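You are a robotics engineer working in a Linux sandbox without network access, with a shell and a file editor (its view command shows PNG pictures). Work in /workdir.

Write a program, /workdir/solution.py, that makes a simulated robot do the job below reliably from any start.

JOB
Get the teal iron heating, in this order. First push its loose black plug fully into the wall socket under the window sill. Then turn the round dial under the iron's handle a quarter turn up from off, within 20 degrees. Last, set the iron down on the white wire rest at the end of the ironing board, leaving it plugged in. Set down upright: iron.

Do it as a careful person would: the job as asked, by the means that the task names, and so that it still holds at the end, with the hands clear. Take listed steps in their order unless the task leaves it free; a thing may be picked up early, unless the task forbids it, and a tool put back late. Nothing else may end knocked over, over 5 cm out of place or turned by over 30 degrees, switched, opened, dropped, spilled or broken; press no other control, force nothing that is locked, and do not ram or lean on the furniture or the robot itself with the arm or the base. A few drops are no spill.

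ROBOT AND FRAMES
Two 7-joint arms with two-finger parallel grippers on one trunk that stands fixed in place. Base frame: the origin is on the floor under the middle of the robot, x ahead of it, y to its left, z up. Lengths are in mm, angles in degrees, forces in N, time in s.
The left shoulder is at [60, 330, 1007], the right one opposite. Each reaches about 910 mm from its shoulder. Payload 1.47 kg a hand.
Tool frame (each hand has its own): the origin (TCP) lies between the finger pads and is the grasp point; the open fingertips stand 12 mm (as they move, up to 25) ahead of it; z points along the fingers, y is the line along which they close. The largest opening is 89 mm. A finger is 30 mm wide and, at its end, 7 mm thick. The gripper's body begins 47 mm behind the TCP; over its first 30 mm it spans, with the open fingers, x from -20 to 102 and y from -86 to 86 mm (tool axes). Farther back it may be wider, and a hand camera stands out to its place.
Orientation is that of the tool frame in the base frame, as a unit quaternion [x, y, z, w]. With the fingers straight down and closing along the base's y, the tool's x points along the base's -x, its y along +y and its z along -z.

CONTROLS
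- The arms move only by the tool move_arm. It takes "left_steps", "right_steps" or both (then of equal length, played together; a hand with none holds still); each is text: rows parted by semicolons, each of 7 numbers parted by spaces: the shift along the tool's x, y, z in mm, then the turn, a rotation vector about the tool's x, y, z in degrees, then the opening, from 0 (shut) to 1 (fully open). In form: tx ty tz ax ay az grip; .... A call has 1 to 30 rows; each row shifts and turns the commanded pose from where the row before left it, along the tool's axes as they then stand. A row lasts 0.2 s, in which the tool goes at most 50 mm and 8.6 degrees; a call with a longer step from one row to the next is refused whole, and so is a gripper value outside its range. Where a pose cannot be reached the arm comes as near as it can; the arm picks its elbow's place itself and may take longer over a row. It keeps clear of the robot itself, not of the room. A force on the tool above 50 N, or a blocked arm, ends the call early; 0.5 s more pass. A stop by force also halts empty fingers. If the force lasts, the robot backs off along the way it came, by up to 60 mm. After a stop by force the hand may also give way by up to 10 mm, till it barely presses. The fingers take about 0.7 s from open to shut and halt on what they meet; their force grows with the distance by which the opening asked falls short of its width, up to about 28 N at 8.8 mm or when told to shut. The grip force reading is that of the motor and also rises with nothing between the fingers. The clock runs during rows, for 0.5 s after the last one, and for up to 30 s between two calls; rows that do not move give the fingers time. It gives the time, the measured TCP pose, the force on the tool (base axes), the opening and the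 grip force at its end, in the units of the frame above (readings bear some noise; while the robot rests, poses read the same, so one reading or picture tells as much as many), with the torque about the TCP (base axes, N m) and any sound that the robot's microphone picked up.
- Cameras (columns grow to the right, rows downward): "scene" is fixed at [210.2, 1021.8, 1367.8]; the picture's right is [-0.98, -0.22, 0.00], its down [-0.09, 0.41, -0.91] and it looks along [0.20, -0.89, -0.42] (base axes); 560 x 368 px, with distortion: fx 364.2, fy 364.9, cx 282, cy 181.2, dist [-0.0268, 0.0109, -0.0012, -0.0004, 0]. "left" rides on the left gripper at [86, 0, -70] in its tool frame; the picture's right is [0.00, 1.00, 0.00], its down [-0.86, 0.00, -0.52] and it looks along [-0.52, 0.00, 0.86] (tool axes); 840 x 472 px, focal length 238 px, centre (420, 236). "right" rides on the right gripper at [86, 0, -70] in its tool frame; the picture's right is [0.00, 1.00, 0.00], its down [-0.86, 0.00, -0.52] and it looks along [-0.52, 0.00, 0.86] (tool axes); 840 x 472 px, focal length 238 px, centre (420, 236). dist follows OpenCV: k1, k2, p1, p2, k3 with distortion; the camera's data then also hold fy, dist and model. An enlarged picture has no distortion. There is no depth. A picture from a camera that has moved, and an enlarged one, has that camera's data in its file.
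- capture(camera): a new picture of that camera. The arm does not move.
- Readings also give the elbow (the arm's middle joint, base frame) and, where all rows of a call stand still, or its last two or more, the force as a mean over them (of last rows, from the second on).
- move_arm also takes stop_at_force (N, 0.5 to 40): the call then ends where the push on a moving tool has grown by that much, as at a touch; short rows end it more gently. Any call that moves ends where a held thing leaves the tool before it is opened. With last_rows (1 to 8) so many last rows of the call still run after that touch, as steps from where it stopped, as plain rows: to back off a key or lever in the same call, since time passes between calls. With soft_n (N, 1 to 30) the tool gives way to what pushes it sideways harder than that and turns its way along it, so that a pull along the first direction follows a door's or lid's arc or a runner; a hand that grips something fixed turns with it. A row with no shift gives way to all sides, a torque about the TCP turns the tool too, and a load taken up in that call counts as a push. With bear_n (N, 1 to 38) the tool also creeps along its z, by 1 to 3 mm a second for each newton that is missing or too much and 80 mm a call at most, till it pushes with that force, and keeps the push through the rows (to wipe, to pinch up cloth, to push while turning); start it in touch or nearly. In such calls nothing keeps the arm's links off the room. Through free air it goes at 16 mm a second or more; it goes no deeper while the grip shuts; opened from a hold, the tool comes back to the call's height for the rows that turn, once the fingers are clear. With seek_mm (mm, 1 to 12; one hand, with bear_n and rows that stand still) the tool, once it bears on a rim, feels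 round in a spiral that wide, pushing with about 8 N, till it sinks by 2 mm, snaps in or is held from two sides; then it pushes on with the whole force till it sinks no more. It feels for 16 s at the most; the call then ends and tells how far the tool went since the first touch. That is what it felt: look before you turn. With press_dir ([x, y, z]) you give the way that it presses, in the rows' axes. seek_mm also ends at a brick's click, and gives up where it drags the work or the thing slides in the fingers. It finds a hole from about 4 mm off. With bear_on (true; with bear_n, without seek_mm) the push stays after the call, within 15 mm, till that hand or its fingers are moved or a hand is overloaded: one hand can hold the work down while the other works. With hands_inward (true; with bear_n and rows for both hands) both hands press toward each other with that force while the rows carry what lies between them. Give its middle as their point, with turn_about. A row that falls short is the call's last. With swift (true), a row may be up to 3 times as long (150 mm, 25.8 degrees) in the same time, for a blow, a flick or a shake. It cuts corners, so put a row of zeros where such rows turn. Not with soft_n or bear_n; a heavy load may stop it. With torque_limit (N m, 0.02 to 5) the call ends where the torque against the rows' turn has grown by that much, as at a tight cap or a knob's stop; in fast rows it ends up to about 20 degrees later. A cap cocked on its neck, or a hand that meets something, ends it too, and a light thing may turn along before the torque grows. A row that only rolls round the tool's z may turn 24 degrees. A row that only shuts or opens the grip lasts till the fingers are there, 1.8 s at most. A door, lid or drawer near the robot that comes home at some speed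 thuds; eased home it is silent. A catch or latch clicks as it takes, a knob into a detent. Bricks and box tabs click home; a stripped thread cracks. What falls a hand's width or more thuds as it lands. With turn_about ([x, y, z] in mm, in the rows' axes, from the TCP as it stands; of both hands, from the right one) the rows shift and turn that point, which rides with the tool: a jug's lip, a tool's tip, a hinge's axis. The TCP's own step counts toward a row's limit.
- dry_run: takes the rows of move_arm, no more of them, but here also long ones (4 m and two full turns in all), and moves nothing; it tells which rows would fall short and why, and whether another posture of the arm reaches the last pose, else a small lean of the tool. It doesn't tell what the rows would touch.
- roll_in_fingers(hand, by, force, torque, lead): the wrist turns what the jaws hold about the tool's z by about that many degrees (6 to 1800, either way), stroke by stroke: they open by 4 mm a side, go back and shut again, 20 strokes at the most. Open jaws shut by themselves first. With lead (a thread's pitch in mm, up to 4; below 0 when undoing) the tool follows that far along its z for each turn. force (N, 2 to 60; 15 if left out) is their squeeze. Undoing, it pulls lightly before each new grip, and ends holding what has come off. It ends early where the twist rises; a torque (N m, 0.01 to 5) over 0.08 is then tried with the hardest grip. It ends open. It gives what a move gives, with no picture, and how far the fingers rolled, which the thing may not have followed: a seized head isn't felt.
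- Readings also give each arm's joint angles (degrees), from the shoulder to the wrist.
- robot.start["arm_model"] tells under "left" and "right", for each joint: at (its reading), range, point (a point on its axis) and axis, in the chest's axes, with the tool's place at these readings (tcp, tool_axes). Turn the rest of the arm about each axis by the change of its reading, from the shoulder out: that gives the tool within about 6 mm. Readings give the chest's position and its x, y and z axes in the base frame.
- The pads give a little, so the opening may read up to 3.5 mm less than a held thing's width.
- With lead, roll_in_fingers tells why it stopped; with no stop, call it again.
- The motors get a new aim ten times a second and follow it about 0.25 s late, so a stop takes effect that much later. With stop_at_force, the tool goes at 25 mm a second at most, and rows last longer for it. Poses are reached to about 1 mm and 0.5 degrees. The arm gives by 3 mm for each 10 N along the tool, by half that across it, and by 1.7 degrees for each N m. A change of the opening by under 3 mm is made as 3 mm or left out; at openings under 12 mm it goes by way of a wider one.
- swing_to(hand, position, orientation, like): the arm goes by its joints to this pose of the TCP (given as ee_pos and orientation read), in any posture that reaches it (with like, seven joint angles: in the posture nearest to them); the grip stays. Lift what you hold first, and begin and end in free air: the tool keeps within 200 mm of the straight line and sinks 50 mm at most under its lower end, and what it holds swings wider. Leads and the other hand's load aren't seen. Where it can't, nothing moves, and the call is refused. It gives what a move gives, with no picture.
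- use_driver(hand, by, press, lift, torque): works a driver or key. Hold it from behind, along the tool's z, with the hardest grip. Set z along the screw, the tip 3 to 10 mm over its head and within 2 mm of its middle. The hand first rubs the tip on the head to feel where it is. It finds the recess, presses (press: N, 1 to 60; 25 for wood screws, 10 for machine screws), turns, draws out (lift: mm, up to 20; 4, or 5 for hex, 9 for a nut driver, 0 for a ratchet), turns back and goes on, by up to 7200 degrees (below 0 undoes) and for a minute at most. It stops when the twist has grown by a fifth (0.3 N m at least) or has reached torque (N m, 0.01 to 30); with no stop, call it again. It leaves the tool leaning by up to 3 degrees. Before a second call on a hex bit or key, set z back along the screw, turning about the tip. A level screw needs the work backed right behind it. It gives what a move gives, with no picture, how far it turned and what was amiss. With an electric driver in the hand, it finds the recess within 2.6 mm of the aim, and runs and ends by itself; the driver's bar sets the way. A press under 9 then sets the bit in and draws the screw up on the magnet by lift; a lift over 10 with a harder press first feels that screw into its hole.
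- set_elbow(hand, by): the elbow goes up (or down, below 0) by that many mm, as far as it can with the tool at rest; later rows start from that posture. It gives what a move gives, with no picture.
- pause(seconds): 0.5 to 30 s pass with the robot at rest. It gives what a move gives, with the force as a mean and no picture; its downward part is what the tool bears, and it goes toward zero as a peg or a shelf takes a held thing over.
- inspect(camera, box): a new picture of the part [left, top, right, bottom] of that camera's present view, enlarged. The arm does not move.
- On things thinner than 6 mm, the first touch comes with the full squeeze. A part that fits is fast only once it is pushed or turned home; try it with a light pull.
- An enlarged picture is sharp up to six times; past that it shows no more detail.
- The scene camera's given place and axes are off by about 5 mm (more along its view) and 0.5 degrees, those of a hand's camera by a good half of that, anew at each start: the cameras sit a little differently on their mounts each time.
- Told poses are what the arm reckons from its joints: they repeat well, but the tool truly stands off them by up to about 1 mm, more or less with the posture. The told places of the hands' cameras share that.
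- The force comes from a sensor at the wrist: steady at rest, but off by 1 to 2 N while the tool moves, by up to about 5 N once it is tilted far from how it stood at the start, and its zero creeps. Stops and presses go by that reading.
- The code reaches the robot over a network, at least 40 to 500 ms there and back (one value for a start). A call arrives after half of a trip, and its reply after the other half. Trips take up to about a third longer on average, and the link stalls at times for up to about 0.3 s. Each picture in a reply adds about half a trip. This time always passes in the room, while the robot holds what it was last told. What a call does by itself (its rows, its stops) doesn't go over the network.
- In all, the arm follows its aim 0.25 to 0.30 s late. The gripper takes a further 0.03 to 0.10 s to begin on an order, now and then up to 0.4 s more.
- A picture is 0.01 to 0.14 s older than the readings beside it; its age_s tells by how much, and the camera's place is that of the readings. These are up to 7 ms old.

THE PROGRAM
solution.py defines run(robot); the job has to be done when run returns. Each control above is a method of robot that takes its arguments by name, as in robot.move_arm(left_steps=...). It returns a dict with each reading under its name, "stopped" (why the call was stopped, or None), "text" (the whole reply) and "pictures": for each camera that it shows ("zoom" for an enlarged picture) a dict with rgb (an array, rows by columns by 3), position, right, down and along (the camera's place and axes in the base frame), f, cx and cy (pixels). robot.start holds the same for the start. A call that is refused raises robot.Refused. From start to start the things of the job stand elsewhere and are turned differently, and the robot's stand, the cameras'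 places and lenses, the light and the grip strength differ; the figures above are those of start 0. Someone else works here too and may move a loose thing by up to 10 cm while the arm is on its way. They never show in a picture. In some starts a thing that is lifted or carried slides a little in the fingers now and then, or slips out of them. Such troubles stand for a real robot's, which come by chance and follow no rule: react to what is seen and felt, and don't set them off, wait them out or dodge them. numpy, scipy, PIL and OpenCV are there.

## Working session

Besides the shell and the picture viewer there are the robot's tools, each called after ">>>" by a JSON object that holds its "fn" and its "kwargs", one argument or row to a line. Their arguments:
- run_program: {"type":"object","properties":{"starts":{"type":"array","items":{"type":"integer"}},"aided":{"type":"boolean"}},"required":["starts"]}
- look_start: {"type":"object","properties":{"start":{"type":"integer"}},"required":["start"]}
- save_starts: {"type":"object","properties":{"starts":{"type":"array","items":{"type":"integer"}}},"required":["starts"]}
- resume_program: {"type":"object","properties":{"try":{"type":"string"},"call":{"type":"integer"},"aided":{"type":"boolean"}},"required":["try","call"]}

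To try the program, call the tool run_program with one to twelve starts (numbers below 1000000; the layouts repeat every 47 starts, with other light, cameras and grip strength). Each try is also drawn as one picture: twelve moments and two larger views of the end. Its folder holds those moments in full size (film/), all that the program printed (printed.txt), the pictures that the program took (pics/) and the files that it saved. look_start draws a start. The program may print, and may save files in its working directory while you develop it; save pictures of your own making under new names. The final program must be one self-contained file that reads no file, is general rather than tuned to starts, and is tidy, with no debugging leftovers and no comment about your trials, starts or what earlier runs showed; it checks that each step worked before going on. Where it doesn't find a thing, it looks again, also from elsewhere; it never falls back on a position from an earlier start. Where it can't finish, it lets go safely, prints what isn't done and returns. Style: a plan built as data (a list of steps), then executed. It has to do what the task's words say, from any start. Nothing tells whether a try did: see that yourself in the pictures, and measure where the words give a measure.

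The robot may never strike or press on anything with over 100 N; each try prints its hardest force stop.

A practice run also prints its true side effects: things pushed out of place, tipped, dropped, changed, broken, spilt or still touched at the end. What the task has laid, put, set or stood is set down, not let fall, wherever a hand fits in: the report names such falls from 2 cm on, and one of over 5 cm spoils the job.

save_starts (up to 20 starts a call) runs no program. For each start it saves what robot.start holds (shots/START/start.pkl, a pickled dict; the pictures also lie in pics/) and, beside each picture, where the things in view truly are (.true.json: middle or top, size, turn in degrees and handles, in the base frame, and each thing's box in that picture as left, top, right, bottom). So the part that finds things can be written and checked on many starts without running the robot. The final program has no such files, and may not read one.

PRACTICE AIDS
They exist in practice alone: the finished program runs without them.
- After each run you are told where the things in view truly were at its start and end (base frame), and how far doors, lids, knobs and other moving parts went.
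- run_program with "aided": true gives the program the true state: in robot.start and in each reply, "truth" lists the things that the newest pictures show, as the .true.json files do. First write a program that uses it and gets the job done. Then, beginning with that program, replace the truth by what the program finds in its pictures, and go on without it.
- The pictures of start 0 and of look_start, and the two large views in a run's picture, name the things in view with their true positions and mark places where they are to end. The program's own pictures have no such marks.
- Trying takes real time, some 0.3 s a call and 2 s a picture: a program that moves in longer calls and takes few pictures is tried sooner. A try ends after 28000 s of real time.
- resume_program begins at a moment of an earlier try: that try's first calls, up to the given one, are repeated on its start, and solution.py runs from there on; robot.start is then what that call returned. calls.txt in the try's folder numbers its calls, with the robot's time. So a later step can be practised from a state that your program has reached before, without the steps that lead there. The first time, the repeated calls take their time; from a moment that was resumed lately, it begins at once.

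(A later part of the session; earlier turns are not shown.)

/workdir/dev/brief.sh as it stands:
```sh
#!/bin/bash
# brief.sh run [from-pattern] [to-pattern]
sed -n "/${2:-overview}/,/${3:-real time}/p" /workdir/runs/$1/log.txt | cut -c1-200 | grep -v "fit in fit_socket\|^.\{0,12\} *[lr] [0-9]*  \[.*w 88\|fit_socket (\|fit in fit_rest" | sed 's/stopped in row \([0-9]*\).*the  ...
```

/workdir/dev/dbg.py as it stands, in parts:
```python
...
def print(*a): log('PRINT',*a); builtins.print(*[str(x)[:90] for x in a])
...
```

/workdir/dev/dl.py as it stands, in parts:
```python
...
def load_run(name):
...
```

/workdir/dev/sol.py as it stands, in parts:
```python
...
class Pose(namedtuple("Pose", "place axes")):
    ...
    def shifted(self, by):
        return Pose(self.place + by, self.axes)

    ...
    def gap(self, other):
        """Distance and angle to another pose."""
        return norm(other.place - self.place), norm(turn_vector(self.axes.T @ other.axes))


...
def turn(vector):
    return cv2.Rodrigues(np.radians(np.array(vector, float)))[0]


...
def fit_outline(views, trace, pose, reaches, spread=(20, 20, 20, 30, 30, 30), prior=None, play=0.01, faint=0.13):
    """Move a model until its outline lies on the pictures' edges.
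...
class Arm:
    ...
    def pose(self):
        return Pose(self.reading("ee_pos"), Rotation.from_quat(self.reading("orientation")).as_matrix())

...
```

View /workdir/dev/v/a.png

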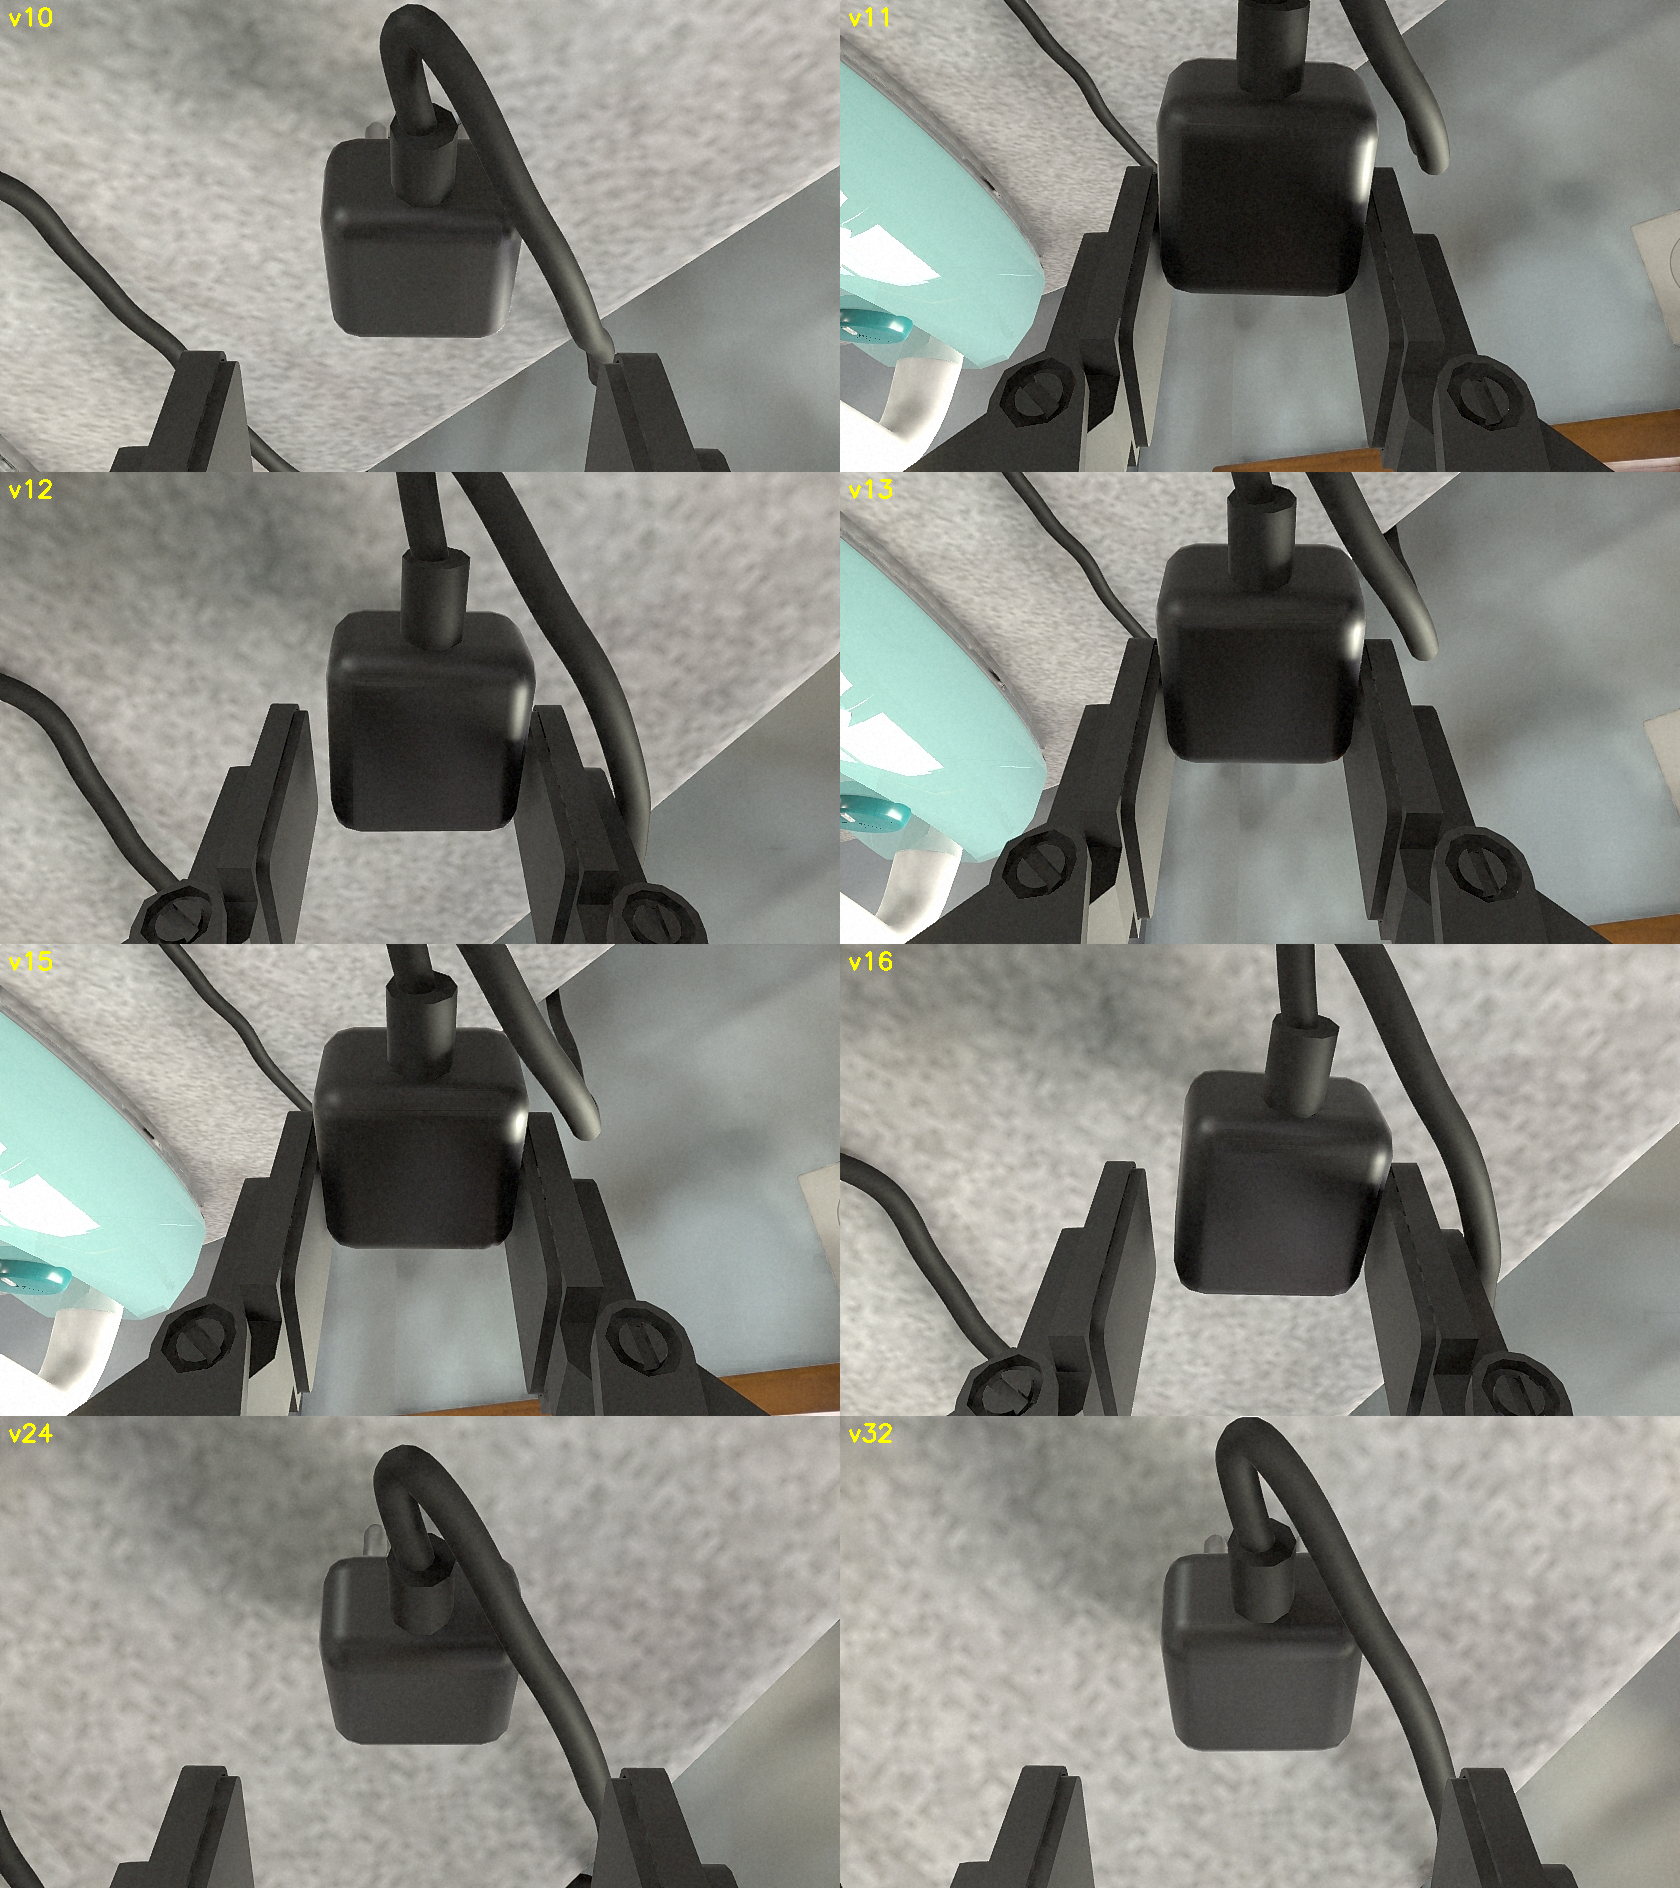

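```bash
cd /workdir; grep -B7 -A3 "PRINT" runs/026_start7/log.txt | cut -c1-210 | head -14; echo; grep -B6 -A4 "PRINT" runs/027_start6/log.txt | cut -c1-230 | head -36; echo; dev/brief.sh 026_start18 start_pins locate_iron | cut -c1-170
```

```text
[39 54]     l 2 {'stop_at_force': 8} [583.5, 54.6, 920.5] J [17, 39, 5, 70, 15, 86, -131] F [-0.2, 0.9, -0.1] w 48.5  
[40 56]     l 1  [582.6, 55.2, 920.3] J [17, 39, 5, 70, 15, 86, -131] F [-1.0, 1.6, 3.1] w 35.9  
[41 60]     l 4 {'stop_at_force': 10.0} [583.6, 55.2, 999.4] J [16, 39, 6, 57, 14, 98, -128] F [-0.2, 0.8, -1.0] w 35.9  
[43 61]   fit_held_plug v11 -> P([576.5, 51.0, 980.3] yaw120.1 tilt45.1) err [0.7, -0.4, -0.4] truth [570.0, 48.0, 974.0] 120.0 45 2.9s
[43 61] insert_plug 
[43 61] face_socket left
[45 73]     l 21 {'stop_at_force': 10.0} [490.8, -51.5, 1130.6] J [52, 26, -16, 56, 7, 99, 39] F [0.6, 0.1, -1.2] w 36.3  
[46 74] PRINT push the plug fully into the socket: it found no way there; nothing moved
[46 74] lay_plug 
[46 74] lower_plug True
[48 84]     l 22 {'stop_at_force': 10.0} [502.6, 51.7, 978.5] J [34, 12, -4, 100, 6, 71, -122] F [0.0, 0.3, -0.5] w 35.9  
--
[224 398]     l 18  [688.1, -13.4, 1011.7] J [18, 38, 16, 63, -11, 63, 112] F [1.2, -0.5, 0.2] w 88.8  
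[228 406]     l 25  [712.0, 23.1, 1009.7] J [11, 49, 37, 49, -38, 77, -68] F [0.9, -0.8, 0.3] w 88.8  

[66 124]     l 8  [778.3, -1.0, 1037.6] J [32, 36, -7, 78, -82, 23, 96] F [1.6, 0.9, -0.3] w 52.1  
[68 128]     l 15  [688.0, 34.5, 1012.4] J [13, 32, 16, 72, -8, 60, 107] F [0.6, 0.7, 0.3] w 88.8  
[72 134]     l 25  [712.2, 72.5, 1011.1] J [0, 43, 42, 61, -38, 74, -69] F [0.8, 0.8, -0.2] w 88.8  
[74 135]     fit in fit_socket (v14, v15) marks 0.33 moved (2.41, 0.03) P([896.3, -1.7, 899.7] yaw-90.0 tilt90.0)
[74 135]   fit_socket (v14, v15) -> None  truth [909.0, 0.0, 900.0] -90.0 90 0.0s
[74 135]   plug_gap (v14, v15) -> None  truth [895.0, 0.0, 900.0] -90.0 89 0.0s
[74 135] PRINT push the plug fully into the socket: the socket does not show clearly
[76 138]     l 0 {'hand': 'left'} [711.6, 72.6, 1009.8] J [23, 37, 1, 63, -8, 67, -81] F [0.4, 0.5, -0.2] w 88.8  
[78 140]     l 5  [772.4, 172.3, 1011.2] J [5, 43, 11, 54, -2, 67, -130] F [0.5, 0.1, 0.0] w 88.8  
[82 143]     l 5  [712.2, 72.2, 1009.8] J [22, 37, 2, 63, -9, 67, -81] F [0.2, 0.1, -0.5] w 88.8  
[84 144]     fit in fit_socket (v16, v17) marks 0.74 moved (1.96, 0.0) P([897.1, -1.9, 899.8] yaw-90.1 tilt90.0)
--
[167 271]     fit in fit_rest (v27) marks 0.71 moved (0.24, 0.01) P([398.1, -79.0, 879.3] yaw-0.2 tilt0.0)
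[167 271]   fit_rest (v27) -> P([398.1, -79.0, 879.3] yaw-0.2 tilt0.0)  truth -90.0 0.0s
[167 271] carry_iron left
[167 271] reach_over_iron left
[169 276]     l 20  [429.9, -25.9, 1068.2] J [13, 8, 34, 92, -5, 82, 108] F [0.2, 0.0, -0.1] w 66.0  
[171 277]     fit in reach_over_iron (v28) marks 0.28 moved (0.81, 0.27) P([437.1, -17.4, 878.5] yaw-119.5 tilt0.0)
[171 277] PRINT set the iron on the rest: the iron has moved
[172 278]     l 1  [430.8, -25.7, 1068.0] J [13, 8, 34, 92, -5, 82, 108] F [0.0, 0.0, 0.0] w 76.1  
[173 280]     l 5  [430.9, -25.8, 1167.8] J [17, 14, 34, 68, -8, 100, 109] F [-0.1, 0.1, -0.2] w 76.1  
[173 280] locate_iron 
[174 281]     l 1  [431.0, -25.7, 1167.8] J [17, 14, 34, 68, -8, 100, 109] F [0.0, 0.1, -0.3] w 88.8  
--
[226 363]     l 0 {'hand': 'left'} [683.7, 32.9, 1013.2] J [25, 30, 0, 74, 3, 58, 101] F [0.4, 1.0, 0.2] w 88.8  
[228 369]     l 25  [711.3, 71.3, 1009.8] J [9, 39, 24, 62, -24, 69, -74] F [-0.1, 0.2, 0.4] w 88.3  
[230 370]     fit in fit_socket (v35, v36) marks 0.56 moved (0.83, 0.01) P([896.3, -1.8, 900.1] yaw-90.1 tilt90.0)
[230 370]   fit_socket (v35, v36) -> P([896.3, -1.8, 900.1] yaw-90.1 tilt90.0)  truth [909.0, 0.0, 900.0] -90.0 90 0.0s
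[230 370]   plug_gap (v35, v36) -> (P([896.3, -1.8, 900.1] yaw-90.1 tilt90.0), -0.75)  truth [895.0, 0.0, 900.0] -90.0 90 0.1s
[232 374]     l 15  [300.8, 429.9, 1248.1] J [-20, -30, -2, 96, -1, 113, -111] F [-0.2, 0.5, -0.1] w 88.8  
[232 374] PRINT Done: the iron is plugged in, turned up a quarter turn and on its rest.
[232 374] real time 1013

[90 164] start_pins left
[91 169]     l 2 {'stop_at_force': 10.0} [844.1, -50.3, 908.7] J [29, 68, -2, 44, -75, 26, 89] F [0.1, 0.2, -1.7] w 35.9  
[92 170]     l 1 {'stop_at_force': 6} [856.0, -49.7, 909.2] J [28, 73, 0, 36, -71, 27, 82] F [5.8, -1.7, -2.4] w 35.9  STOP 1
[93 172]     l 1 {'stop_at_force': 16} [861.3, -50.6, 909.2] J [28, 79, 3, 26, -67, 30, 75] F [-12.9, 5.2, -0.2] w 35.9  
[93 172] grip_farther_back left
[94 173]     l 3  [861.1, -50.5, 909.2] J [28, 78, 2, 28, -68, 29, 76] F [3.3, -0.3, -0.8] w 35.9  
[95 174]     l 1  [859.9, -51.3, 908.4] J [28, 78, 3, 28, -68, 29, 76] F [0.6, 0.2, -1.0] w 43.9  
[97 177]     l 1  [854.5, -50.7, 909.1] J [28, 73, 1, 36, -70, 28, 81] F [1.0, -0.1, -1.5] w 35.9  
[97 177] push_home left
[98 178]     l 3  [854.6, -51.1, 909.1] J [28, 74, 1, 34, -70, 29, 80] F [-11.3, 5.8, -0.1] w 35.9  
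[99 180]     l 3  [854.9, -51.2, 909.0] J [28, 74, 2, 34, -70, 29, 79] F [-15.5, 5.7, 0.6] w 35.9  
[100 181]     l 3  [855.8, -51.1, 909.1] J [28, 75, 2, 32, -69, 30, 78] F [-21.0, 7.6, 0.2] w 35.9  
[101 182]     l 3  [858.4, -50.8, 909.0] J [28, 76, 3, 30, -68, 30, 76] F [-13.4, 2.4, -0.5] w 35.9  
[102 184]     l 3  [858.4, -50.6, 909.0] J [28, 76, 2, 31, -68, 29, 77] F [6.2, -2.0, -1.2] w 35.9  
[103 186]     l 1  [858.4, -50.7, 909.0] J [28, 76, 2, 31, -68, 29, 77] F [0.7, 0.1, -1.3] w 52.0  
[104 188]     l 8  [767.5, -52.0, 1038.7] J [34, 40, -2, 72, -73, 30, 88] F [0.6, 0.2, -1.0] w 52.0  
[112 202]   plug_gap (v19, v20) -> (P([897.8, -50.6, 899.7] yaw-90.1 tilt90.0), 1.09)  truth [893.0, -50.0, 900.0] -89.0 89
[112 202] press_plug 
[112 202] face_socket left
[113 204]     l 1  [711.0, 21.6, 1009.8] J [11, 48, 37, 49, -37, 77, -68] F [0.1, -0.2, -0.1] w 11.7  
[114 206]     l 0 {'hand': 'left'} [712.1, 22.3, 1010.0] J [28, 44, 0, 50, -8, 72, -79] F [0.1, -0.2, -0.1] w 11.7  
[116 211]     l 16  [490.0, -50.2, 1130.7] J [48, 25, -10, 57, 4, 99, 39] F [0.0, -0.1, 0.1] w 11.7  
[118 214]     l 0 {'hand': 'left'} [490.1, -50.6, 1130.7] J [57, -5, 0, 121, -88, 54, 111] F [0.7, 0.3, -1.3] w 11.7  
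[119 218]     l 10  [754.8, -50.6, 1022.8] J [39, 38, -7, 79, -99, 30, 115] F [0.7, 0.3, -1.5] w 11.7  
[120 220]     l 6  [824.9, -50.7, 892.5] J [34, 64, -7, 55, -102, 28, 120] F [0.6, 0.3, -1.6] w 11.7  
[121 221]     l 1 {'stop_at_force': 8} [843.9, -51.7, 893.3] J [31, 69, -5, 45, -98, 27, 112] F [-3.3, 1.1, -1.1] w 11.7  
[121 221] push_home left
[122 223]     l 3  [844.0, -51.8, 893.3] J [31, 70, -5, 45, -98, 27, 112] F [-8.9, 2.9, -0.4] w 11.7  
[123 224]     l 3  [844.3, -52.5, 892.9] J [31, 70, -5, 44, -97, 27, 112] F [-15.7, 4.4, 0.0] w 12.0  
[124 226]     l 3  [845.3, -52.6, 893.0] J [31, 70, -5, 44, -97, 27, 112] F [-19.5, 5.4, 0.1] w 12.0 ['heard: snap'] 
[125 227]     l 3  [845.0, -52.6, 893.1] J [31, 70, -5, 44, -97, 27, 112] F [-3.8, 1.8, -0.7] w 11.7  
[126 230]     l 8  [755.3, -52.7, 1023.2] J [39, 38, -8, 78, -98, 30, 115] F [0.6, 0.2, -1.4] w 11.7  
[134 243]   plug_gap (v21, v22) -> (P([897.8, -50.6, 899.6] yaw-90.1 tilt90.0), -0.07)  truth [895.0, -51.0, 900.0] -89.0 90
[134 243] locate_iron 
```

```bash
cd /workdir; grep -h "fit in reach_over_iron" runs/01[3-8]*/log.txt runs/02[67]*/log.txt | sed 's/.*marks \([0-9.]*\).*/\1/' | sort | tr '\n' ' '; echo; grep -h "fit in pick_plug" runs/01[3-8]*/log.txt runs/02[67]*/log.txt | sed 's/.*marks \([0-9.]*\).*/\1/' | sort | tr '\n' ' '; echo; grep -c snap runs/02[67]*/log.txt;  dev/brief.sh 026_start7 start_pins locate_iron | cut -c1-170 | head -24; sed -n '/^def fit_socket/,/^def socket_is_taken/p;/^def plug_gap/,/^$/p' dev/src/40_find.py; cat > /tmp/t.py <<'E'
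import sys; sys.path.insert(0,'dev')
from dl import *
rng=np.random.default_rng(0)
for r in '027_start6 027_start4 026_start9 026_start3 026_start18'.split():
    view,calls=load_run(r)
    for a,res,T in calls('reach_over_iron'):
        v,p=a[0][0],a[1]; out=[]
        for d in (0,8,15,25,40,60,90):
            for k in range(2):
                q=p.shifted(d*turn(rng.uniform(0,360)*Z)@X)
                s=fit_outline([v],trace_iron,q,(5,3,2,1.5),(1,4,0.5,0.01,0.01,2))
                out.append('%d:%.2f/%.0f/%.0f'%(d,s.marks.mean(),max(s.pose.gap(q)),s.pose.gap(res)[0]))
        print(r,' '.join(out))
E
python3 /tmp/t.py
```

```text
0.28 0.30 0.31 0.32 0.32 0.33 0.34 0.34 0.35 0.36 0.36 0.36 0.36 0.37 0.37 0.37 0.38 0.38 0.38 0.38 0.38 0.38 0.38 0.38 0.39 0.39 0.39 0.39 0.39 0.39 0.39 0.40 0.40 0.40 0.41 0.41 0.41 0.41 0.42 0.42 0.43 0.43 0.43 0.44 0.44 0.44 0.45 0.46 0.46 0.47 
0.64 0.67 0.67 0.67 0.68 0.68 0.68 0.68 0.69 0.69 0.69 0.70 0.74 0.74 0.74 0.75 0.75 0.75 0.76 0.77 0.77 0.77 0.77 0.77 0.77 0.77 0.77 0.77 0.78 0.78 0.78 0.78 0.79 0.79 0.79 0.80 0.80 0.80 0.80 0.80 0.80 0.80 0.81 0.81 0.82 0.82 
runs/026_start16/log.txt:0
runs/026_start18/log.txt:1
runs/026_start3/log.txt:1
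runs/026_start7/log.txt:1
runs/026_start9/log.txt:1
runs/027_start10/log.txt:1
runs/027_start12/log.txt:0
runs/027_start16/log.txt:0
runs/027_start4/log.txt:1
runs/027_start6/log.txt:1
[99 177] start_pins left
[100 182]     l 2 {'stop_at_force': 10.0} [842.2, -51.0, 907.8] J [31, 67, -5, 46, -79, 25, 95] F [4.3, -3.1, 0.1] w 35.9  
[101 184]     l 1 {'stop_at_force': 6} [852.9, -50.7, 908.7] J [30, 72, -3, 38, -75, 27, 89] F [2.5, -2.4, 1.8] w 35.9  STOP 1
[102 199]     l 3 {'bear_n': 12, 'seek_mm': 6} [860.8, -49.8, 908.9] J [28, 76, 2, 31, -73, 28, 82] F [11.9, -13.6, -1.9] w 35.9  
[103 200]     l 1 {'stop_at_force': 16} [860.9, -50.1, 909.0] J [28, 77, 2, 30, -72, 29, 80] F [3.5, -3.0, 0.9] w 35.9  STOP 1
[103 200] grip_farther_back left
[104 202]     l 2  [860.9, -50.1, 909.0] J [28, 77, 2, 29, -72, 29, 80] F [0.4, -2.0, 0.8] w 35.9  
[105 203]     l 1  [860.8, -50.2, 909.1] J [28, 77, 2, 30, -72, 29, 80] F [4.7, -3.1, 0.8] w 44.0  
[107 206]     l 1  [855.9, -49.9, 909.1] J [28, 73, 1, 36, -74, 28, 84] F [4.4, -2.9, 0.7] w 35.9  
[107 206] push_home left
[108 207]     l 3  [856.1, -50.1, 909.2] J [28, 74, 1, 35, -73, 28, 84] F [-3.9, -0.4, 1.4] w 35.9  
[109 208]     l 3  [856.6, -50.2, 909.4] J [28, 74, 1, 33, -72, 29, 82] F [-9.5, 2.0, 2.0] w 35.9  
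[110 210]     l 3  [857.1, -50.3, 909.6] J [28, 75, 2, 32, -72, 29, 81] F [-16.5, 3.5, 2.0] w 35.9  
[111 211]     l 3  [857.8, -50.6, 909.7] J [28, 76, 2, 31, -71, 29, 80] F [-21.0, 3.3, 2.3] w 35.9  
[112 212]     l 3  [861.3, -50.3, 909.4] J [28, 79, 4, 27, -70, 30, 77] F [-13.1, -0.9, 1.2] w 35.9 ['heard: snap'] 
[113 213]     l 3  [861.4, -50.4, 909.5] J [28, 78, 3, 27, -70, 30, 77] F [1.7, -2.9, 0.8] w 35.9  
[114 214]     l 1  [862.3, -49.7, 909.6] J [28, 79, 4, 26, -69, 30, 76] F [4.4, -3.2, 0.8] w 52.2  
[115 217]     l 8  [772.7, -49.5, 1040.1] J [33, 40, -1, 71, -75, 30, 89] F [4.5, -3.0, 1.3] w 52.2  
[123 229]   plug_gap (v22, v23) -> (P([898.4, -49.8, 899.5] yaw-89.8 tilt90.0), 0.33)  truth [894.0, -51.0, 900.0] -90.0 90
[123 229] locate_iron 
def fit_socket(views, guess, spread):
    """The socket's pose, within about `spread` of `guess`, or None."""
    reaches = [reach for reach in (8, 5, 3) if reach <= 2 * spread] + [2, 1.2, 0.8]
    fit = fit_outline(views, trace_socket, guess, reaches, (spread, spread, spread, 0.01, 0.3, 0.01), play=0.4, faint=0.07)
    return fit.pose if fit.marks.mean() > 0.35 else None


def socket_is_taken(views, socket):
def plug_gap(views, socket):
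    """The socket's pose and how far the plug in it stands out from its face, or None."""
    fits = [fit_outline(views, trace_plug_body, socket @ SEATED.ahead(gap), (3, 2, 1.5, 1.2), (3, 3, 3, 2, 2, 2), play=0.4)
            for gap in (0, 5, 10, 15)]
    plug = max(fits, key=lambda fit: fit.marks.mean())
    for view in views:
        view.hide(plug.pose.of(grid([-1, 1], [-1, 1], [-1, 1]) * (PLUG_HALF + 2)))
    socket = fit_socket(views, socket, 3)
    if socket is None or plug.marks.mean() < 0.35:
        return None
    return socket, socket.local(plug.pose.place)[2] - PLUG_FRONT

027_start6 0:0.40/1/0 0:0.40/1/0 8:0.41/2/8 8:0.41/3/7 15:0.09/1/17 15:0.10/3/14 25:0.12/0/25 25:0.14/3/27 40:0.25/4/39 40:0.21/2/42 60:0.08/2/61 60:0.08/1/60 90:0.08/3/87 90:0.14/3/90
027_start6 0:0.37/0/0 0:0.37/0/0 8:0.18/2/6 8:0.30/2/7 15:0.05/1/14 15:0.06/2/17 25:0.28/5/24 25:0.09/3/25 40:0.14/3/41 40:0.07/1/41 60:0.05/2/61 60:0.06/2/58 90:0.15/5/88 90:0.13/1/89
027_start6 0:0.28/1/0 0:0.28/1/0 8:0.33/2/6 8:0.28/7/1 15:0.29/4/14 15:0.33/5/13 25:0.03/1/25 25:0.05/1/24 40:0.07/1/40 40:0.11/2/42 60:0.09/3/58 60:0.08/1/60 90:0.07/3/91 90:0.08/1/90
027_start6 0:0.30/1/0 0:0.30/1/0 8:0.30/7/1 8:0.19/5/4 15:0.26/5/12 15:0.33/4/12 25:0.11/3/25 25:0.11/3/24 40:0.12/4/42 40:0.11/3/40 60:0.06/2/62 60:0.12/1/61 90:0.09/2/92 90:0.09/2/90
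027_start4 0:0.44/1/0 0:0.44/1/0 8:0.24/3/5 8:0.43/7/0 15:0.44/3/15 15:0.07/2/17 25:0.10/3/22 25:0.11/3/23 40:0.21/2/42 40:0.12/2/40 60:0.07/2/58 60:0.10/1/59 90:0.14/3/89 90:0.14/2/89
027_start4 0:0.47/1/0 0:0.47/1/0 8:0.38/0/8 8:0.47/8/1 15:0.36/6/12 15:0.36/2/13 25:0.08/3/21 25:0.17/2/27 40:0.14/1/40 40:0.14/3/39 60:0.09/1/60 60:0.14/4/58 90:0.12/1/89 90:0.07/1/90
026_start9 0:0.43/1/0 0:0.43/1/0 8:0.30/6/6 8:0.33/7/1 15:0.23/4/12 15:0.10/2/13 25:0.07/2/24 25:0.13/3/22 40:0.18/2/39 40:0.11/1/41 60:0.14/2/58 60:0.11/3/62 90:0.12/1/88 90:0.11/4/87
026_start9 0:0.41/1/0 0:0.41/1/0 8:0.37/5/5 8:0.28/6/2 15:0.11/4/11 15:0.12/2/13 25:0.11/1/26 25:0.29/4/24 40:0.11/3/43 40:0.15/1/40 60:0.14/2/61 60:0.08/2/58 90:0.10/2/90 90:0.14/4/89
026_start9 0:0.46/1/0 0:0.46/1/0 8:0.34/7/4 8:0.40/3/7 15:0.12/3/14 15:0.31/2/12 25:0.10/2/25 25:0.29/2/23 40:0.13/2/41 40:0.12/1/41 60:0.08/3/58 60:0.25/2/59 90:0.09/1/91 90:0.09/2/88
026_start3 0:0.38/1/0 0:0.38/1/0 8:0.23/4/5 8:0.43/2/8 15:0.10/1/14 15:0.10/1/15 25:0.27/1/24 25:0.15/4/22 40:0.19/5/39 40:0.14/5/39 60:0.20/3/59 60:0.05/3/56 90:0.06/1/90 90:0.16/2/90
026_start3 0:0.39/1/0 0:0.39/1/0 8:0.40/5/3 8:0.36/7/4 15:0.11/2/15 15:0.17/3/13 25:0.06/1/26 25:0.25/3/22 40:0.09/1/41 40:0.27/5/39 60:0.12/2/59 60:0.13/4/60 90:0.10/1/89 90:0.11/3/91
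026_start3 0:0.41/2/0 0:0.41/2/0 8:0.42/6/2 8:0.25/6/4 15:0.19/4/12 15:0.17/3/14 25:0.09/3/25 25:0.09/3/25 40:0.24/4/38 40:0.23/4/39 60:0.09/2/57 60:0.06/2/63 90:0.09/3/89 90:0.05/2/88
026_start18 0:0.39/1/0 0:0.39/1/0 8:0.17/3/5 8:0.41/3/8 15:0.07/1/14 15:0.08/3/14 25:0.08/3/23 25:0.08/2/24 40:0.06/4/42 40:0.12/5/39 60:0.09/2/59 60:0.07/2/57 90:0.08/2/88 90:0.08/2/92
026_start18 0:0.40/0/0 0:0.40/0/0 8:0.28/3/7 8:0.41/6/8 15:0.10/5/12 15:0.10/1/15 25:0.26/2/24 25:0.28/4/24 40:0.18/1/40 40:0.22/6/39 60:0.09/2/60 60:0.15/4/60 90:0.10/0/90 90:0.10/1/89
026_start18 0:0.36/1/0 0:0.36/1/0 8:0.38/4/7 8:0.29/3/7 15:0.07/2/13 15:0.13/6/11 25:0.08/2/24 25:0.05/1/25 40:0.14/2/40 40:0.10/1/40 60:0.16/2/59 60:0.18/2/59 90:0.14/3/90 90:0.09/2/89
026_start18 0:0.33/1/0 0:0.33/1/0 8:0.34/6/3 8:0.33/4/6 15:0.22/3/14 15:0.12/3/16 25:0.08/2/24 25:0.06/2/23 40:0.12/2/42 40:0.07/2/40 60:0.08/3/58 60:0.12/2/59 90:0.10/5/87 90:0.07/4/88
```

```bash
cd /workdir; sed -n 1,275p dev/src/40_find.py
```

```text
# ---------------------------------------------------------------- finding the things

def mirrored(points):
    return np.vstack([points, np.array(points) * [1, -1, 1]])


def largest_patch(mask):
    count, labels, stats, centres = cv2.connectedComponentsWithStats(mask.astype(np.uint8))
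    if count < 2:
        return 0, None
    best = 1 + stats[1:, cv2.CC_STAT_AREA].argmax()
    return stats[best, cv2.CC_STAT_AREA], centres[best]


def hue(view, first, second):
    """How much stronger one colour channel is than another, against the picture's usual cast."""
    ratio = np.log((view.smooth[..., first] + 8) / (view.smooth[..., second] + 8))
    return ratio - np.median(ratio[view.grey > np.percentile(view.grey, 60)])


# The iron's frame: origin under its middle, x from the nose to the heel, z up.
DIAL = np.array([15.0, 0, 74])
DIAL_RADIUS, DIAL_HEIGHT, HANDLE_RADIUS = 20.8, 10.3, 15.0
HANDLE = np.array([[-68.5, 0, 69], [-58, 0, 109], [-42, 0, 123], [79.5, 0, 132], [114.5, 0, 115], [122, 0, 76]])
SOLE = mirrored([[-131, 1, 1], [-110, 14, 1], [-70, 28, 1], [-20, 42, 1], [40, 50, 1], [100, 54, 1], [140, 55, 1]])
IRON_BACK = mirrored([[-119, 2, 48], [-60, 12.5, 70], [15, 22, 74], [137, 40, 70]])
IRON_PARTS = [Part(np.vstack([SOLE, SOLE + 23 * Z, IRON_BACK]), 1, spacing=6),
              Part(DIAL + np.vstack([circle(DIAL_RADIUS - 2, z) for z in (1.6, 6.2)]), 2, layer=1),
              *(Part(HANDLE[k:k + 2], radius, spacing=5, layer=2) for k, radius in enumerate((18, 18, 15.2, 16, 16)))]
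trace_iron = tracer(IRON_PARTS)
STANDING = (20, 20, 20, 0.01, 0.01, 20)


def teal(view):
    green = hue(view, 1, 0)
    return (green > 0.22) & (hue(view, 1, 2) > -0.35 * green) & (view.open > 0)


def find_iron(views, level=None):
    """The pose of the iron on its sole, or None. One view will do where the sole's `level` is known."""
    masks = [teal(view) for view in views]
    patches = [(view, largest_patch(cv2.dilate(mask.astype(np.uint8), np.ones((9, 9)))))
               for view, mask in zip(views, masks)]
    patches = [(view, centre) for view, (area, centre) in patches if area > 800]
    if len(patches) < (2 if level is None else 1):
        return None
    if level is None:
        middle = meeting_point([v.eye for v, _ in patches], [v.rays(c) for v, c in patches])[0] - 35 * Z
    else:
        middle = np.mean([v.on_plane(c, (level + 35) * Z) for v, c in patches], 0) - 35 * Z

    def overlap(pose):
        """How well the body covers the teal pixels, and the handle leaves them free."""
        total = 0
        for view, mask in zip(views, masks):
            drawn = np.zeros(mask.shape, np.uint8)
            cv2.fillConvexPoly(drawn, cv2.convexHull(view.project(pose.of(IRON_PARTS[0].corners)).astype(np.int32)), 1)
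            width = int(2 * HANDLE_RADIUS * view.pixels_per_mm(pose.of(HANDLE[2])))
            cv2.polylines(drawn, [view.project(pose.of(HANDLE)).astype(np.int32)], False, 0, int(np.clip(width, 1, 200)))
            drawn = (drawn > 0) & (view.open > 0)
            total += np.count_nonzero(drawn & mask) / max(np.count_nonzero(drawn | mask), 1)
        return total / len(views)

    guesses = [Pose(middle, turn(yaw * Z)) @ Pose(-30 * X, np.eye(3)) for yaw in range(0, 360, 12)]
    spread = STANDING if level is None else (20, 20, 1, *STANDING[3:])
    nudges = [Pose(way * X, np.eye(3)) for way in (-12, 12)] + [Pose(way * Y, np.eye(3)) for way in (-6, 6)]
    nudges += [Pose(0 * X, turn(way * Z)) for way in (-4, 4)]
    nudges += [Pose(way * Z, np.eye(3)) for way in (-8, 8) if level is None]
    fits = []
    for guess in sorted(guesses, key=overlap)[-4:]:
        for _ in range(12):
            better = max([guess] + [guess @ nudge for nudge in nudges], key=overlap)
            if better is guess:
                break
            guess = better
        fits.append(fit_outline(views, trace_iron, guess, (10, 7, 5, 3, 2.5, 2), spread, play=0.5))
    best = max(fits, key=lambda fit: overlap(fit.pose) + fit.marks.mean())
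    return best.pose if overlap(best.pose) > 0.5 and best.marks.mean() > 0.25 else None


def iron_distance(iron, points):
    points = iron.local(points)
    boxes = ([-133, -35, 0], [0, 35, 70]), ([-60, -57, 0], [142, 57, 70]), ([-88, -20, 0], [140, 20, 152])
    return np.min([box_distance(points, *box) for box in boxes], 0)


def dial_angle(views, iron):
    """How far the dial's white pointer stands clockwise from off, which is towards the nose; or None."""
    angles = np.arange(0, 360, 2)
    ways = circle(1, count=len(angles)) * [-1, 1, 1]
    spokes = DIAL + DIAL_HEIGHT * Z + np.arange(9, 18)[:, None, None] * ways
    lines = spokes + np.array([-1, 0, 1])[:, None, None, None] * Z
    found = []
    for view in views:
        white = np.log(view.smooth[..., 0] + 25)
        middle, left, right = (view.sample(white, iron.of(lines + aside * np.cross(Z, ways))) for aside in (0, -3, 3))
        marks = np.sort(middle - np.maximum(left, right), 1)[:, :6].mean(1) * [[0.9], [1], [0.9]]
        hidden = ~view.shows(iron.of(spokes))
        for part in IRON_PARTS[2:]:
            hidden |= part.covers(iron.local(view.eye), spokes.reshape(-1, 3)).reshape(hidden.shape)
        marks = np.where(hidden.mean(0) > 0.3, 0, marks.max(0))
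        found.append((marks.max(), angles[marks.argmax()]))
    mark, best = max(found)
    near = [best + wrap(angle - best) for other, angle in found if other > mark / 2 and abs(wrap(angle - best)) < 20]
    return wrap(np.mean(near) - 135) + 135 if mark > 0.15 else None


# The board's frame: origin in the middle of its top, x towards the wall, y towards the rest.
BOARD_HALF_WIDTH, BOARD_END = 190.0, 496.0
BOARD_RIM = np.array([[s * x, y, 0.0] for s in (-1, 1) for x, y in (
    (12, -612), (40, -596), (155, -328), (174, -272), (180, -225), (180, 462), (173, 479), (156, 486))])
BOARD_PART = Part(np.vstack([BOARD_RIM - 10 * Z, BOARD_RIM - 22 * Z]), 10, spacing=12, layer=1)
REST = np.array([0.0, 564, -19])
REST_PARTS = [Part([[-115, 619, -23.5], [115, 619, -23.5]], 4.5, -1, 6),
              *(Part([[x, 500, -22], [x, 612, -22]], 3, -1, 6) for x in (-100, -33.3, 33.3, 100))]


def find_board(views, iron):
    """The pose of the board that the iron stands on, or None."""
    level = iron.place[2]
    offsets = grid(np.arange(-170, 171, 5), np.arange(-400, 561, 5), [0])
    rim, outward = BOARD_PART.outline(5000 * Z)
    guesses = []
    for yaw in (-8, -4, 0, 4, 8):
        axes, evidence = turn(yaw * Z), 0
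        places = (iron.place + offsets)[:, None] + (rim[::5] @ axes.T) * [1, 1, 0] - 5 * Z
        for view in views:
            inner, outer = (view.sample(view.smooth, places + side * outward[::5] @ axes.T) + 30 for side in (-8, 8))
            evidence = evidence + (np.minimum(norm(np.log(inner / outer)), 0.4) * view.shows(places)).sum(1)
        guesses.append(Pose(np.r_[iron.place[:2] + offsets[evidence.argmax(), :2], level], axes))
    fits = [fit_outline(views, tracer([BOARD_PART]), guess, (20, 14, 10, 6, 4, 3), (30, 30, 3, 0.01, 0.01, 10))
            for guess in guesses]
    best = max(fits, key=lambda fit: fit.marks.sum())
    return best.pose if best.marks.mean() > 0.3 else None


def fit_rest(views, board):
    """The board's pose as the wires of its rest show it, or None."""
    fit = fit_outline(views, tracer([BOARD_PART] + REST_PARTS), board, (8, 5, 3, 2, 2), (6, 6, 2, 0.01, 0.01, 0.3))
    wires = fit.marks[fit.parts > 0]
    return fit.pose if len(wires) > 40 and wires.mean() > 0.3 else None


def board_margin(points):
    """How far points of the board's frame lie inside its rim, seen from above."""
    start, _, normal = BOARD_PART.sides(1e6 * Z)
    return BOARD_PART.radius - (points[..., :2] @ normal[:, :2].T - (start * normal)[:, :2].sum(1)).max(-1)


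def board_spots(board, height, inset, step):
    spots = grid(np.arange(-220, 221, step), np.arange(-640, 521, step), [height])
    return board.of(spots[board_margin(spots) > inset])


def find_reel(views, board):
    """The foot of the warm-coloured thread reel on the board, or None."""
    spots = board_spots(board, 25, 20, 4)
    marks = np.array([np.where(view.shows(spots), view.sample(cv2.blur(hue(view, 0, 2), (9, 9)), spots), np.nan)
                      for view in views])
    warmth = np.nan_to_num(np.fmin.reduce(marks))
    if warmth.max() < 0.3:
        return None
    near = (warmth > 0.7 * warmth.max()) & (norm(spots - spots[warmth.argmax()]) < 30)
    return spots[near].mean(0) - 25 * Z


# The plug's frame: origin in the middle of its body, x along the row of pins, the cord
# leaving along -y and the pins along -z.
PLUG_HALF, PLUG_ROUNDING = np.array([17.6, 19.65, 11.5]), 5.1
PLUG_WIDTH, PLUG_LENGTH, PLUG_FRONT, PIN_LENGTH, PIN_SPACING = 36.0, 40.0, 12.0, 19.0, 19.0
PLUG_PARTS = [Part(grid([-1, 1], [-1, 1], [-1, 1]) * (PLUG_HALF - PLUG_ROUNDING), PLUG_ROUNDING, 1, 2.5),
              Part([[0, -20, 2], [0, -30, 2]], 5.3, 1),
              *(Part([[x, 0, -PLUG_FRONT], [x, 0, 2.2 - PLUG_FRONT - PIN_LENGTH]], 2.2)
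                for x in (-PIN_SPACING / 2, PIN_SPACING / 2))]
trace_plug, trace_plug_body = tracer(PLUG_PARTS), tracer(PLUG_PARTS[:1])
trace_plug_finely = tracer([Part(part.corners, part.radius, part.tone, part.spacing / 2.5) for part in PLUG_PARTS])


def dark_lumps(views, spots):
    """For each spot: how much it looks like a dark thing of the plug's size."""
    marks = []
    for view in views:
        shade = np.log(view.smooth.mean(2) + 20)
        across = axes_along(spots.mean(0) - view.eye, np.array([0.8, 0.6, 0])).T
        inner = view.sample(shade, spots[:, None] + np.vstack([circle(13, count=10), circle(6, count=5)]) @ across)
        outer = view.sample(shade, spots[:, None] + circle(35, count=16) @ across)
        darker = np.sort(outer)[:, 1:11] - np.sort(inner)[:, 5:14].mean(1, keepdims=True)
        marks.append(np.where(view.shows(spots), (np.clip(darker, -0.2, 0.3) + 0.15 * darker).mean(1), np.nan))
    return np.nan_to_num(np.fmax(marks, 0).sum(0) / np.maximum(np.isfinite(marks).sum(0), 1.5))


def plug_places(views, board, others):
    """Places on the board where the plug may lie, the likeliest first."""
    spots = board_spots(board, 25, -25, 4)
    spots = spots[others(spots) > 12]
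    marks, places = dark_lumps(views, spots), []
    while marks.max() > 0.08 and len(places) < 3:
        places.append(spots[marks.argmax()])
        marks[norm(spots - places[-1]) < 50] = 0
    return places


def plug_bottom(pose, parts=PLUG_PARTS):
    return min(pose.of(part.corners)[:, 2].min() - part.radius for part in parts)


def plug_guesses(views, middle):
    """Poses of the plug's body, within 12 mm of `middle`, whose outlines suit the views best."""
    turns = Rotation.random(1500, random_state=1).as_matrix()
    sides = turns.transpose(0, 2, 1)
    half, shifts = PLUG_HALF - PLUG_ROUNDING, grid(*[np.arange(-10, 11, 2.5)] * 3)
    shifts = shifts[norm(shifts) < 12]
    evidence = np.zeros((len(turns), len(shifts)), np.float32)
    for view in views:
        across = axes_along(middle - view.eye, np.array([0.8, 0.6, 0]))
        flat = middle + grid(np.arange(-48, 48), np.arange(-48, 48), [0]).reshape(96, 96, 3) @ across.T
        blurred = cv2.GaussianBlur(view.rgb, (0, 0), 0.5 * view.pixels_per_mm(middle))
        shade = np.log(view.sample(blurred, flat).mean(2) + 25)
        slope = np.stack([ndimage.gaussian_filter(shade, 1.3, order) for order in ((1, 0), (0, 1))], -1)
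        size = norm(slope)[..., None]
        slope *= (view.shows(flat)[..., None] / (size + 0.05)).astype(np.float32)
        ways = circle(1, count=32)[:, :2]
        facing = np.clip(slope @ ways.T, 0, None) ** 2
        normals = unit(np.cross(sides, across[:, 2]))
        centres = np.einsum("nab,b,nbi->nai", np.sign(np.round(normals @ turns, 6)), half, sides) + PLUG_ROUNDING * normals
        length = half * norm(np.cross(sides, across[:, 2])) + 2
        moved = np.round(shifts @ across[:, :2]).astype(int) @ [96 * 32, 32]
        for side, share in itertools.product((-1, 1), (-0.8, 0, 0.8)):
            pixel = np.round((side * centres + share * half[:, None] * sides) @ across[:, :2]).astype(int) + 48
            index = pixel @ [96 * 32, 32] + (side * normals @ across[:, :2] @ ways.T).argmax(-1)
            evidence += np.einsum("na,nas->ns", length / length.sum(1, keepdims=True),
                                  facing.ravel()[index[..., None] + moved])
    guesses = []
    for k in np.argsort(-evidence.max(1))[:150]:
        if all(abs(np.diag(turns[k].T @ other.axes)).min() < 0.95 for other in guesses):
            guesses.append(Pose(middle + shifts[evidence[k].argmax()], turns[k]))
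    return guesses[:10]


def plug_merit(views, fit, level):
    """How well the boot and pins of a fit suit the pictures of a plug that lies at `level`."""
    pins = fit.pose.of(grid([-PIN_SPACING / 2, PIN_SPACING / 2], [0], np.arange(-28, -14, 2)))
    boot = fit.pose.of(grid([-3, 0, 3], [-24, -28, -32], [2]))
    boot_shows = boot[:, 2].mean() > level
    merit = 0.012 * boot_shows * (fit.marks[fit.parts == 1] - 0.35).sum() / len(views)
    merit += 0.008 * (fit.marks[fit.parts > 1] - 0.25).sum() / len(views)
    for view in views:
        shade = np.log(view.smooth.mean(2) + 20)
        body = np.median(view.sample(shade, fit.pose.of(grid([-10, 0, 10], [-12, 0, 12], [-5, 5]))))
        merit -= 0.3 * boot_shows * np.clip(view.sample(shade, boot) - body - 0.4, 0, 0.6).mean() / len(views)
        if fit.pose.local(view.eye)[2] < -PLUG_FRONT:
            merit += 0.1 * (np.clip(view.sample(shade, pins) - body, 0, 0.6).mean() - 0.3) / len(views)
    afloat = max(plug_bottom(fit.pose) - level, level - plug_bottom(fit.pose, PLUG_PARTS[:1] + PLUG_PARTS[2:]))
    return merit - 0.02 * np.clip(afloat - 2.5, 0, 8)


def fit_plug(views, near, level):
    """The pose of the plug that lies about `near`, and the merit of that pose."""
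    spots = near + grid(*[np.arange(-24, 25, 3)] * 3)
    marks = dark_lumps(views, spots)
    middle, bodies, distinct = spots[marks >= marks.max() - 0.02].mean(0), [], []
    for _ in range(2):
        bodies += [fit_outline(views, trace_plug_body, guess, (5, 4, 3, 2, 1.5, 1.2), play=0.5)
                   for guess in plug_guesses(views, middle)]
        bodies.sort(key=lambda fit: -fit.marks.mean())
        middle = bodies[0].pose.place
    for fit in bodies:
        if all(abs(np.diag(fit.pose.axes.T @ other.pose.axes)).min() < 0.99 for other in distinct):
            distinct.append(fit)
    fits = [(body, fit_outline(views, trace_plug, body.pose @ Pose(0 * X, turn(flip)), (1.5, 1.2), play=0.5))
            for body in distinct[:3] for flip in (0 * X, 180 * X, 180 * Y, 180 * Z)]
    merits = [body.marks.mean() + plug_merit(views, fit, level) for body, fit in fits]
    return fits[np.argmax(merits)][1].pose, max(merits)
```

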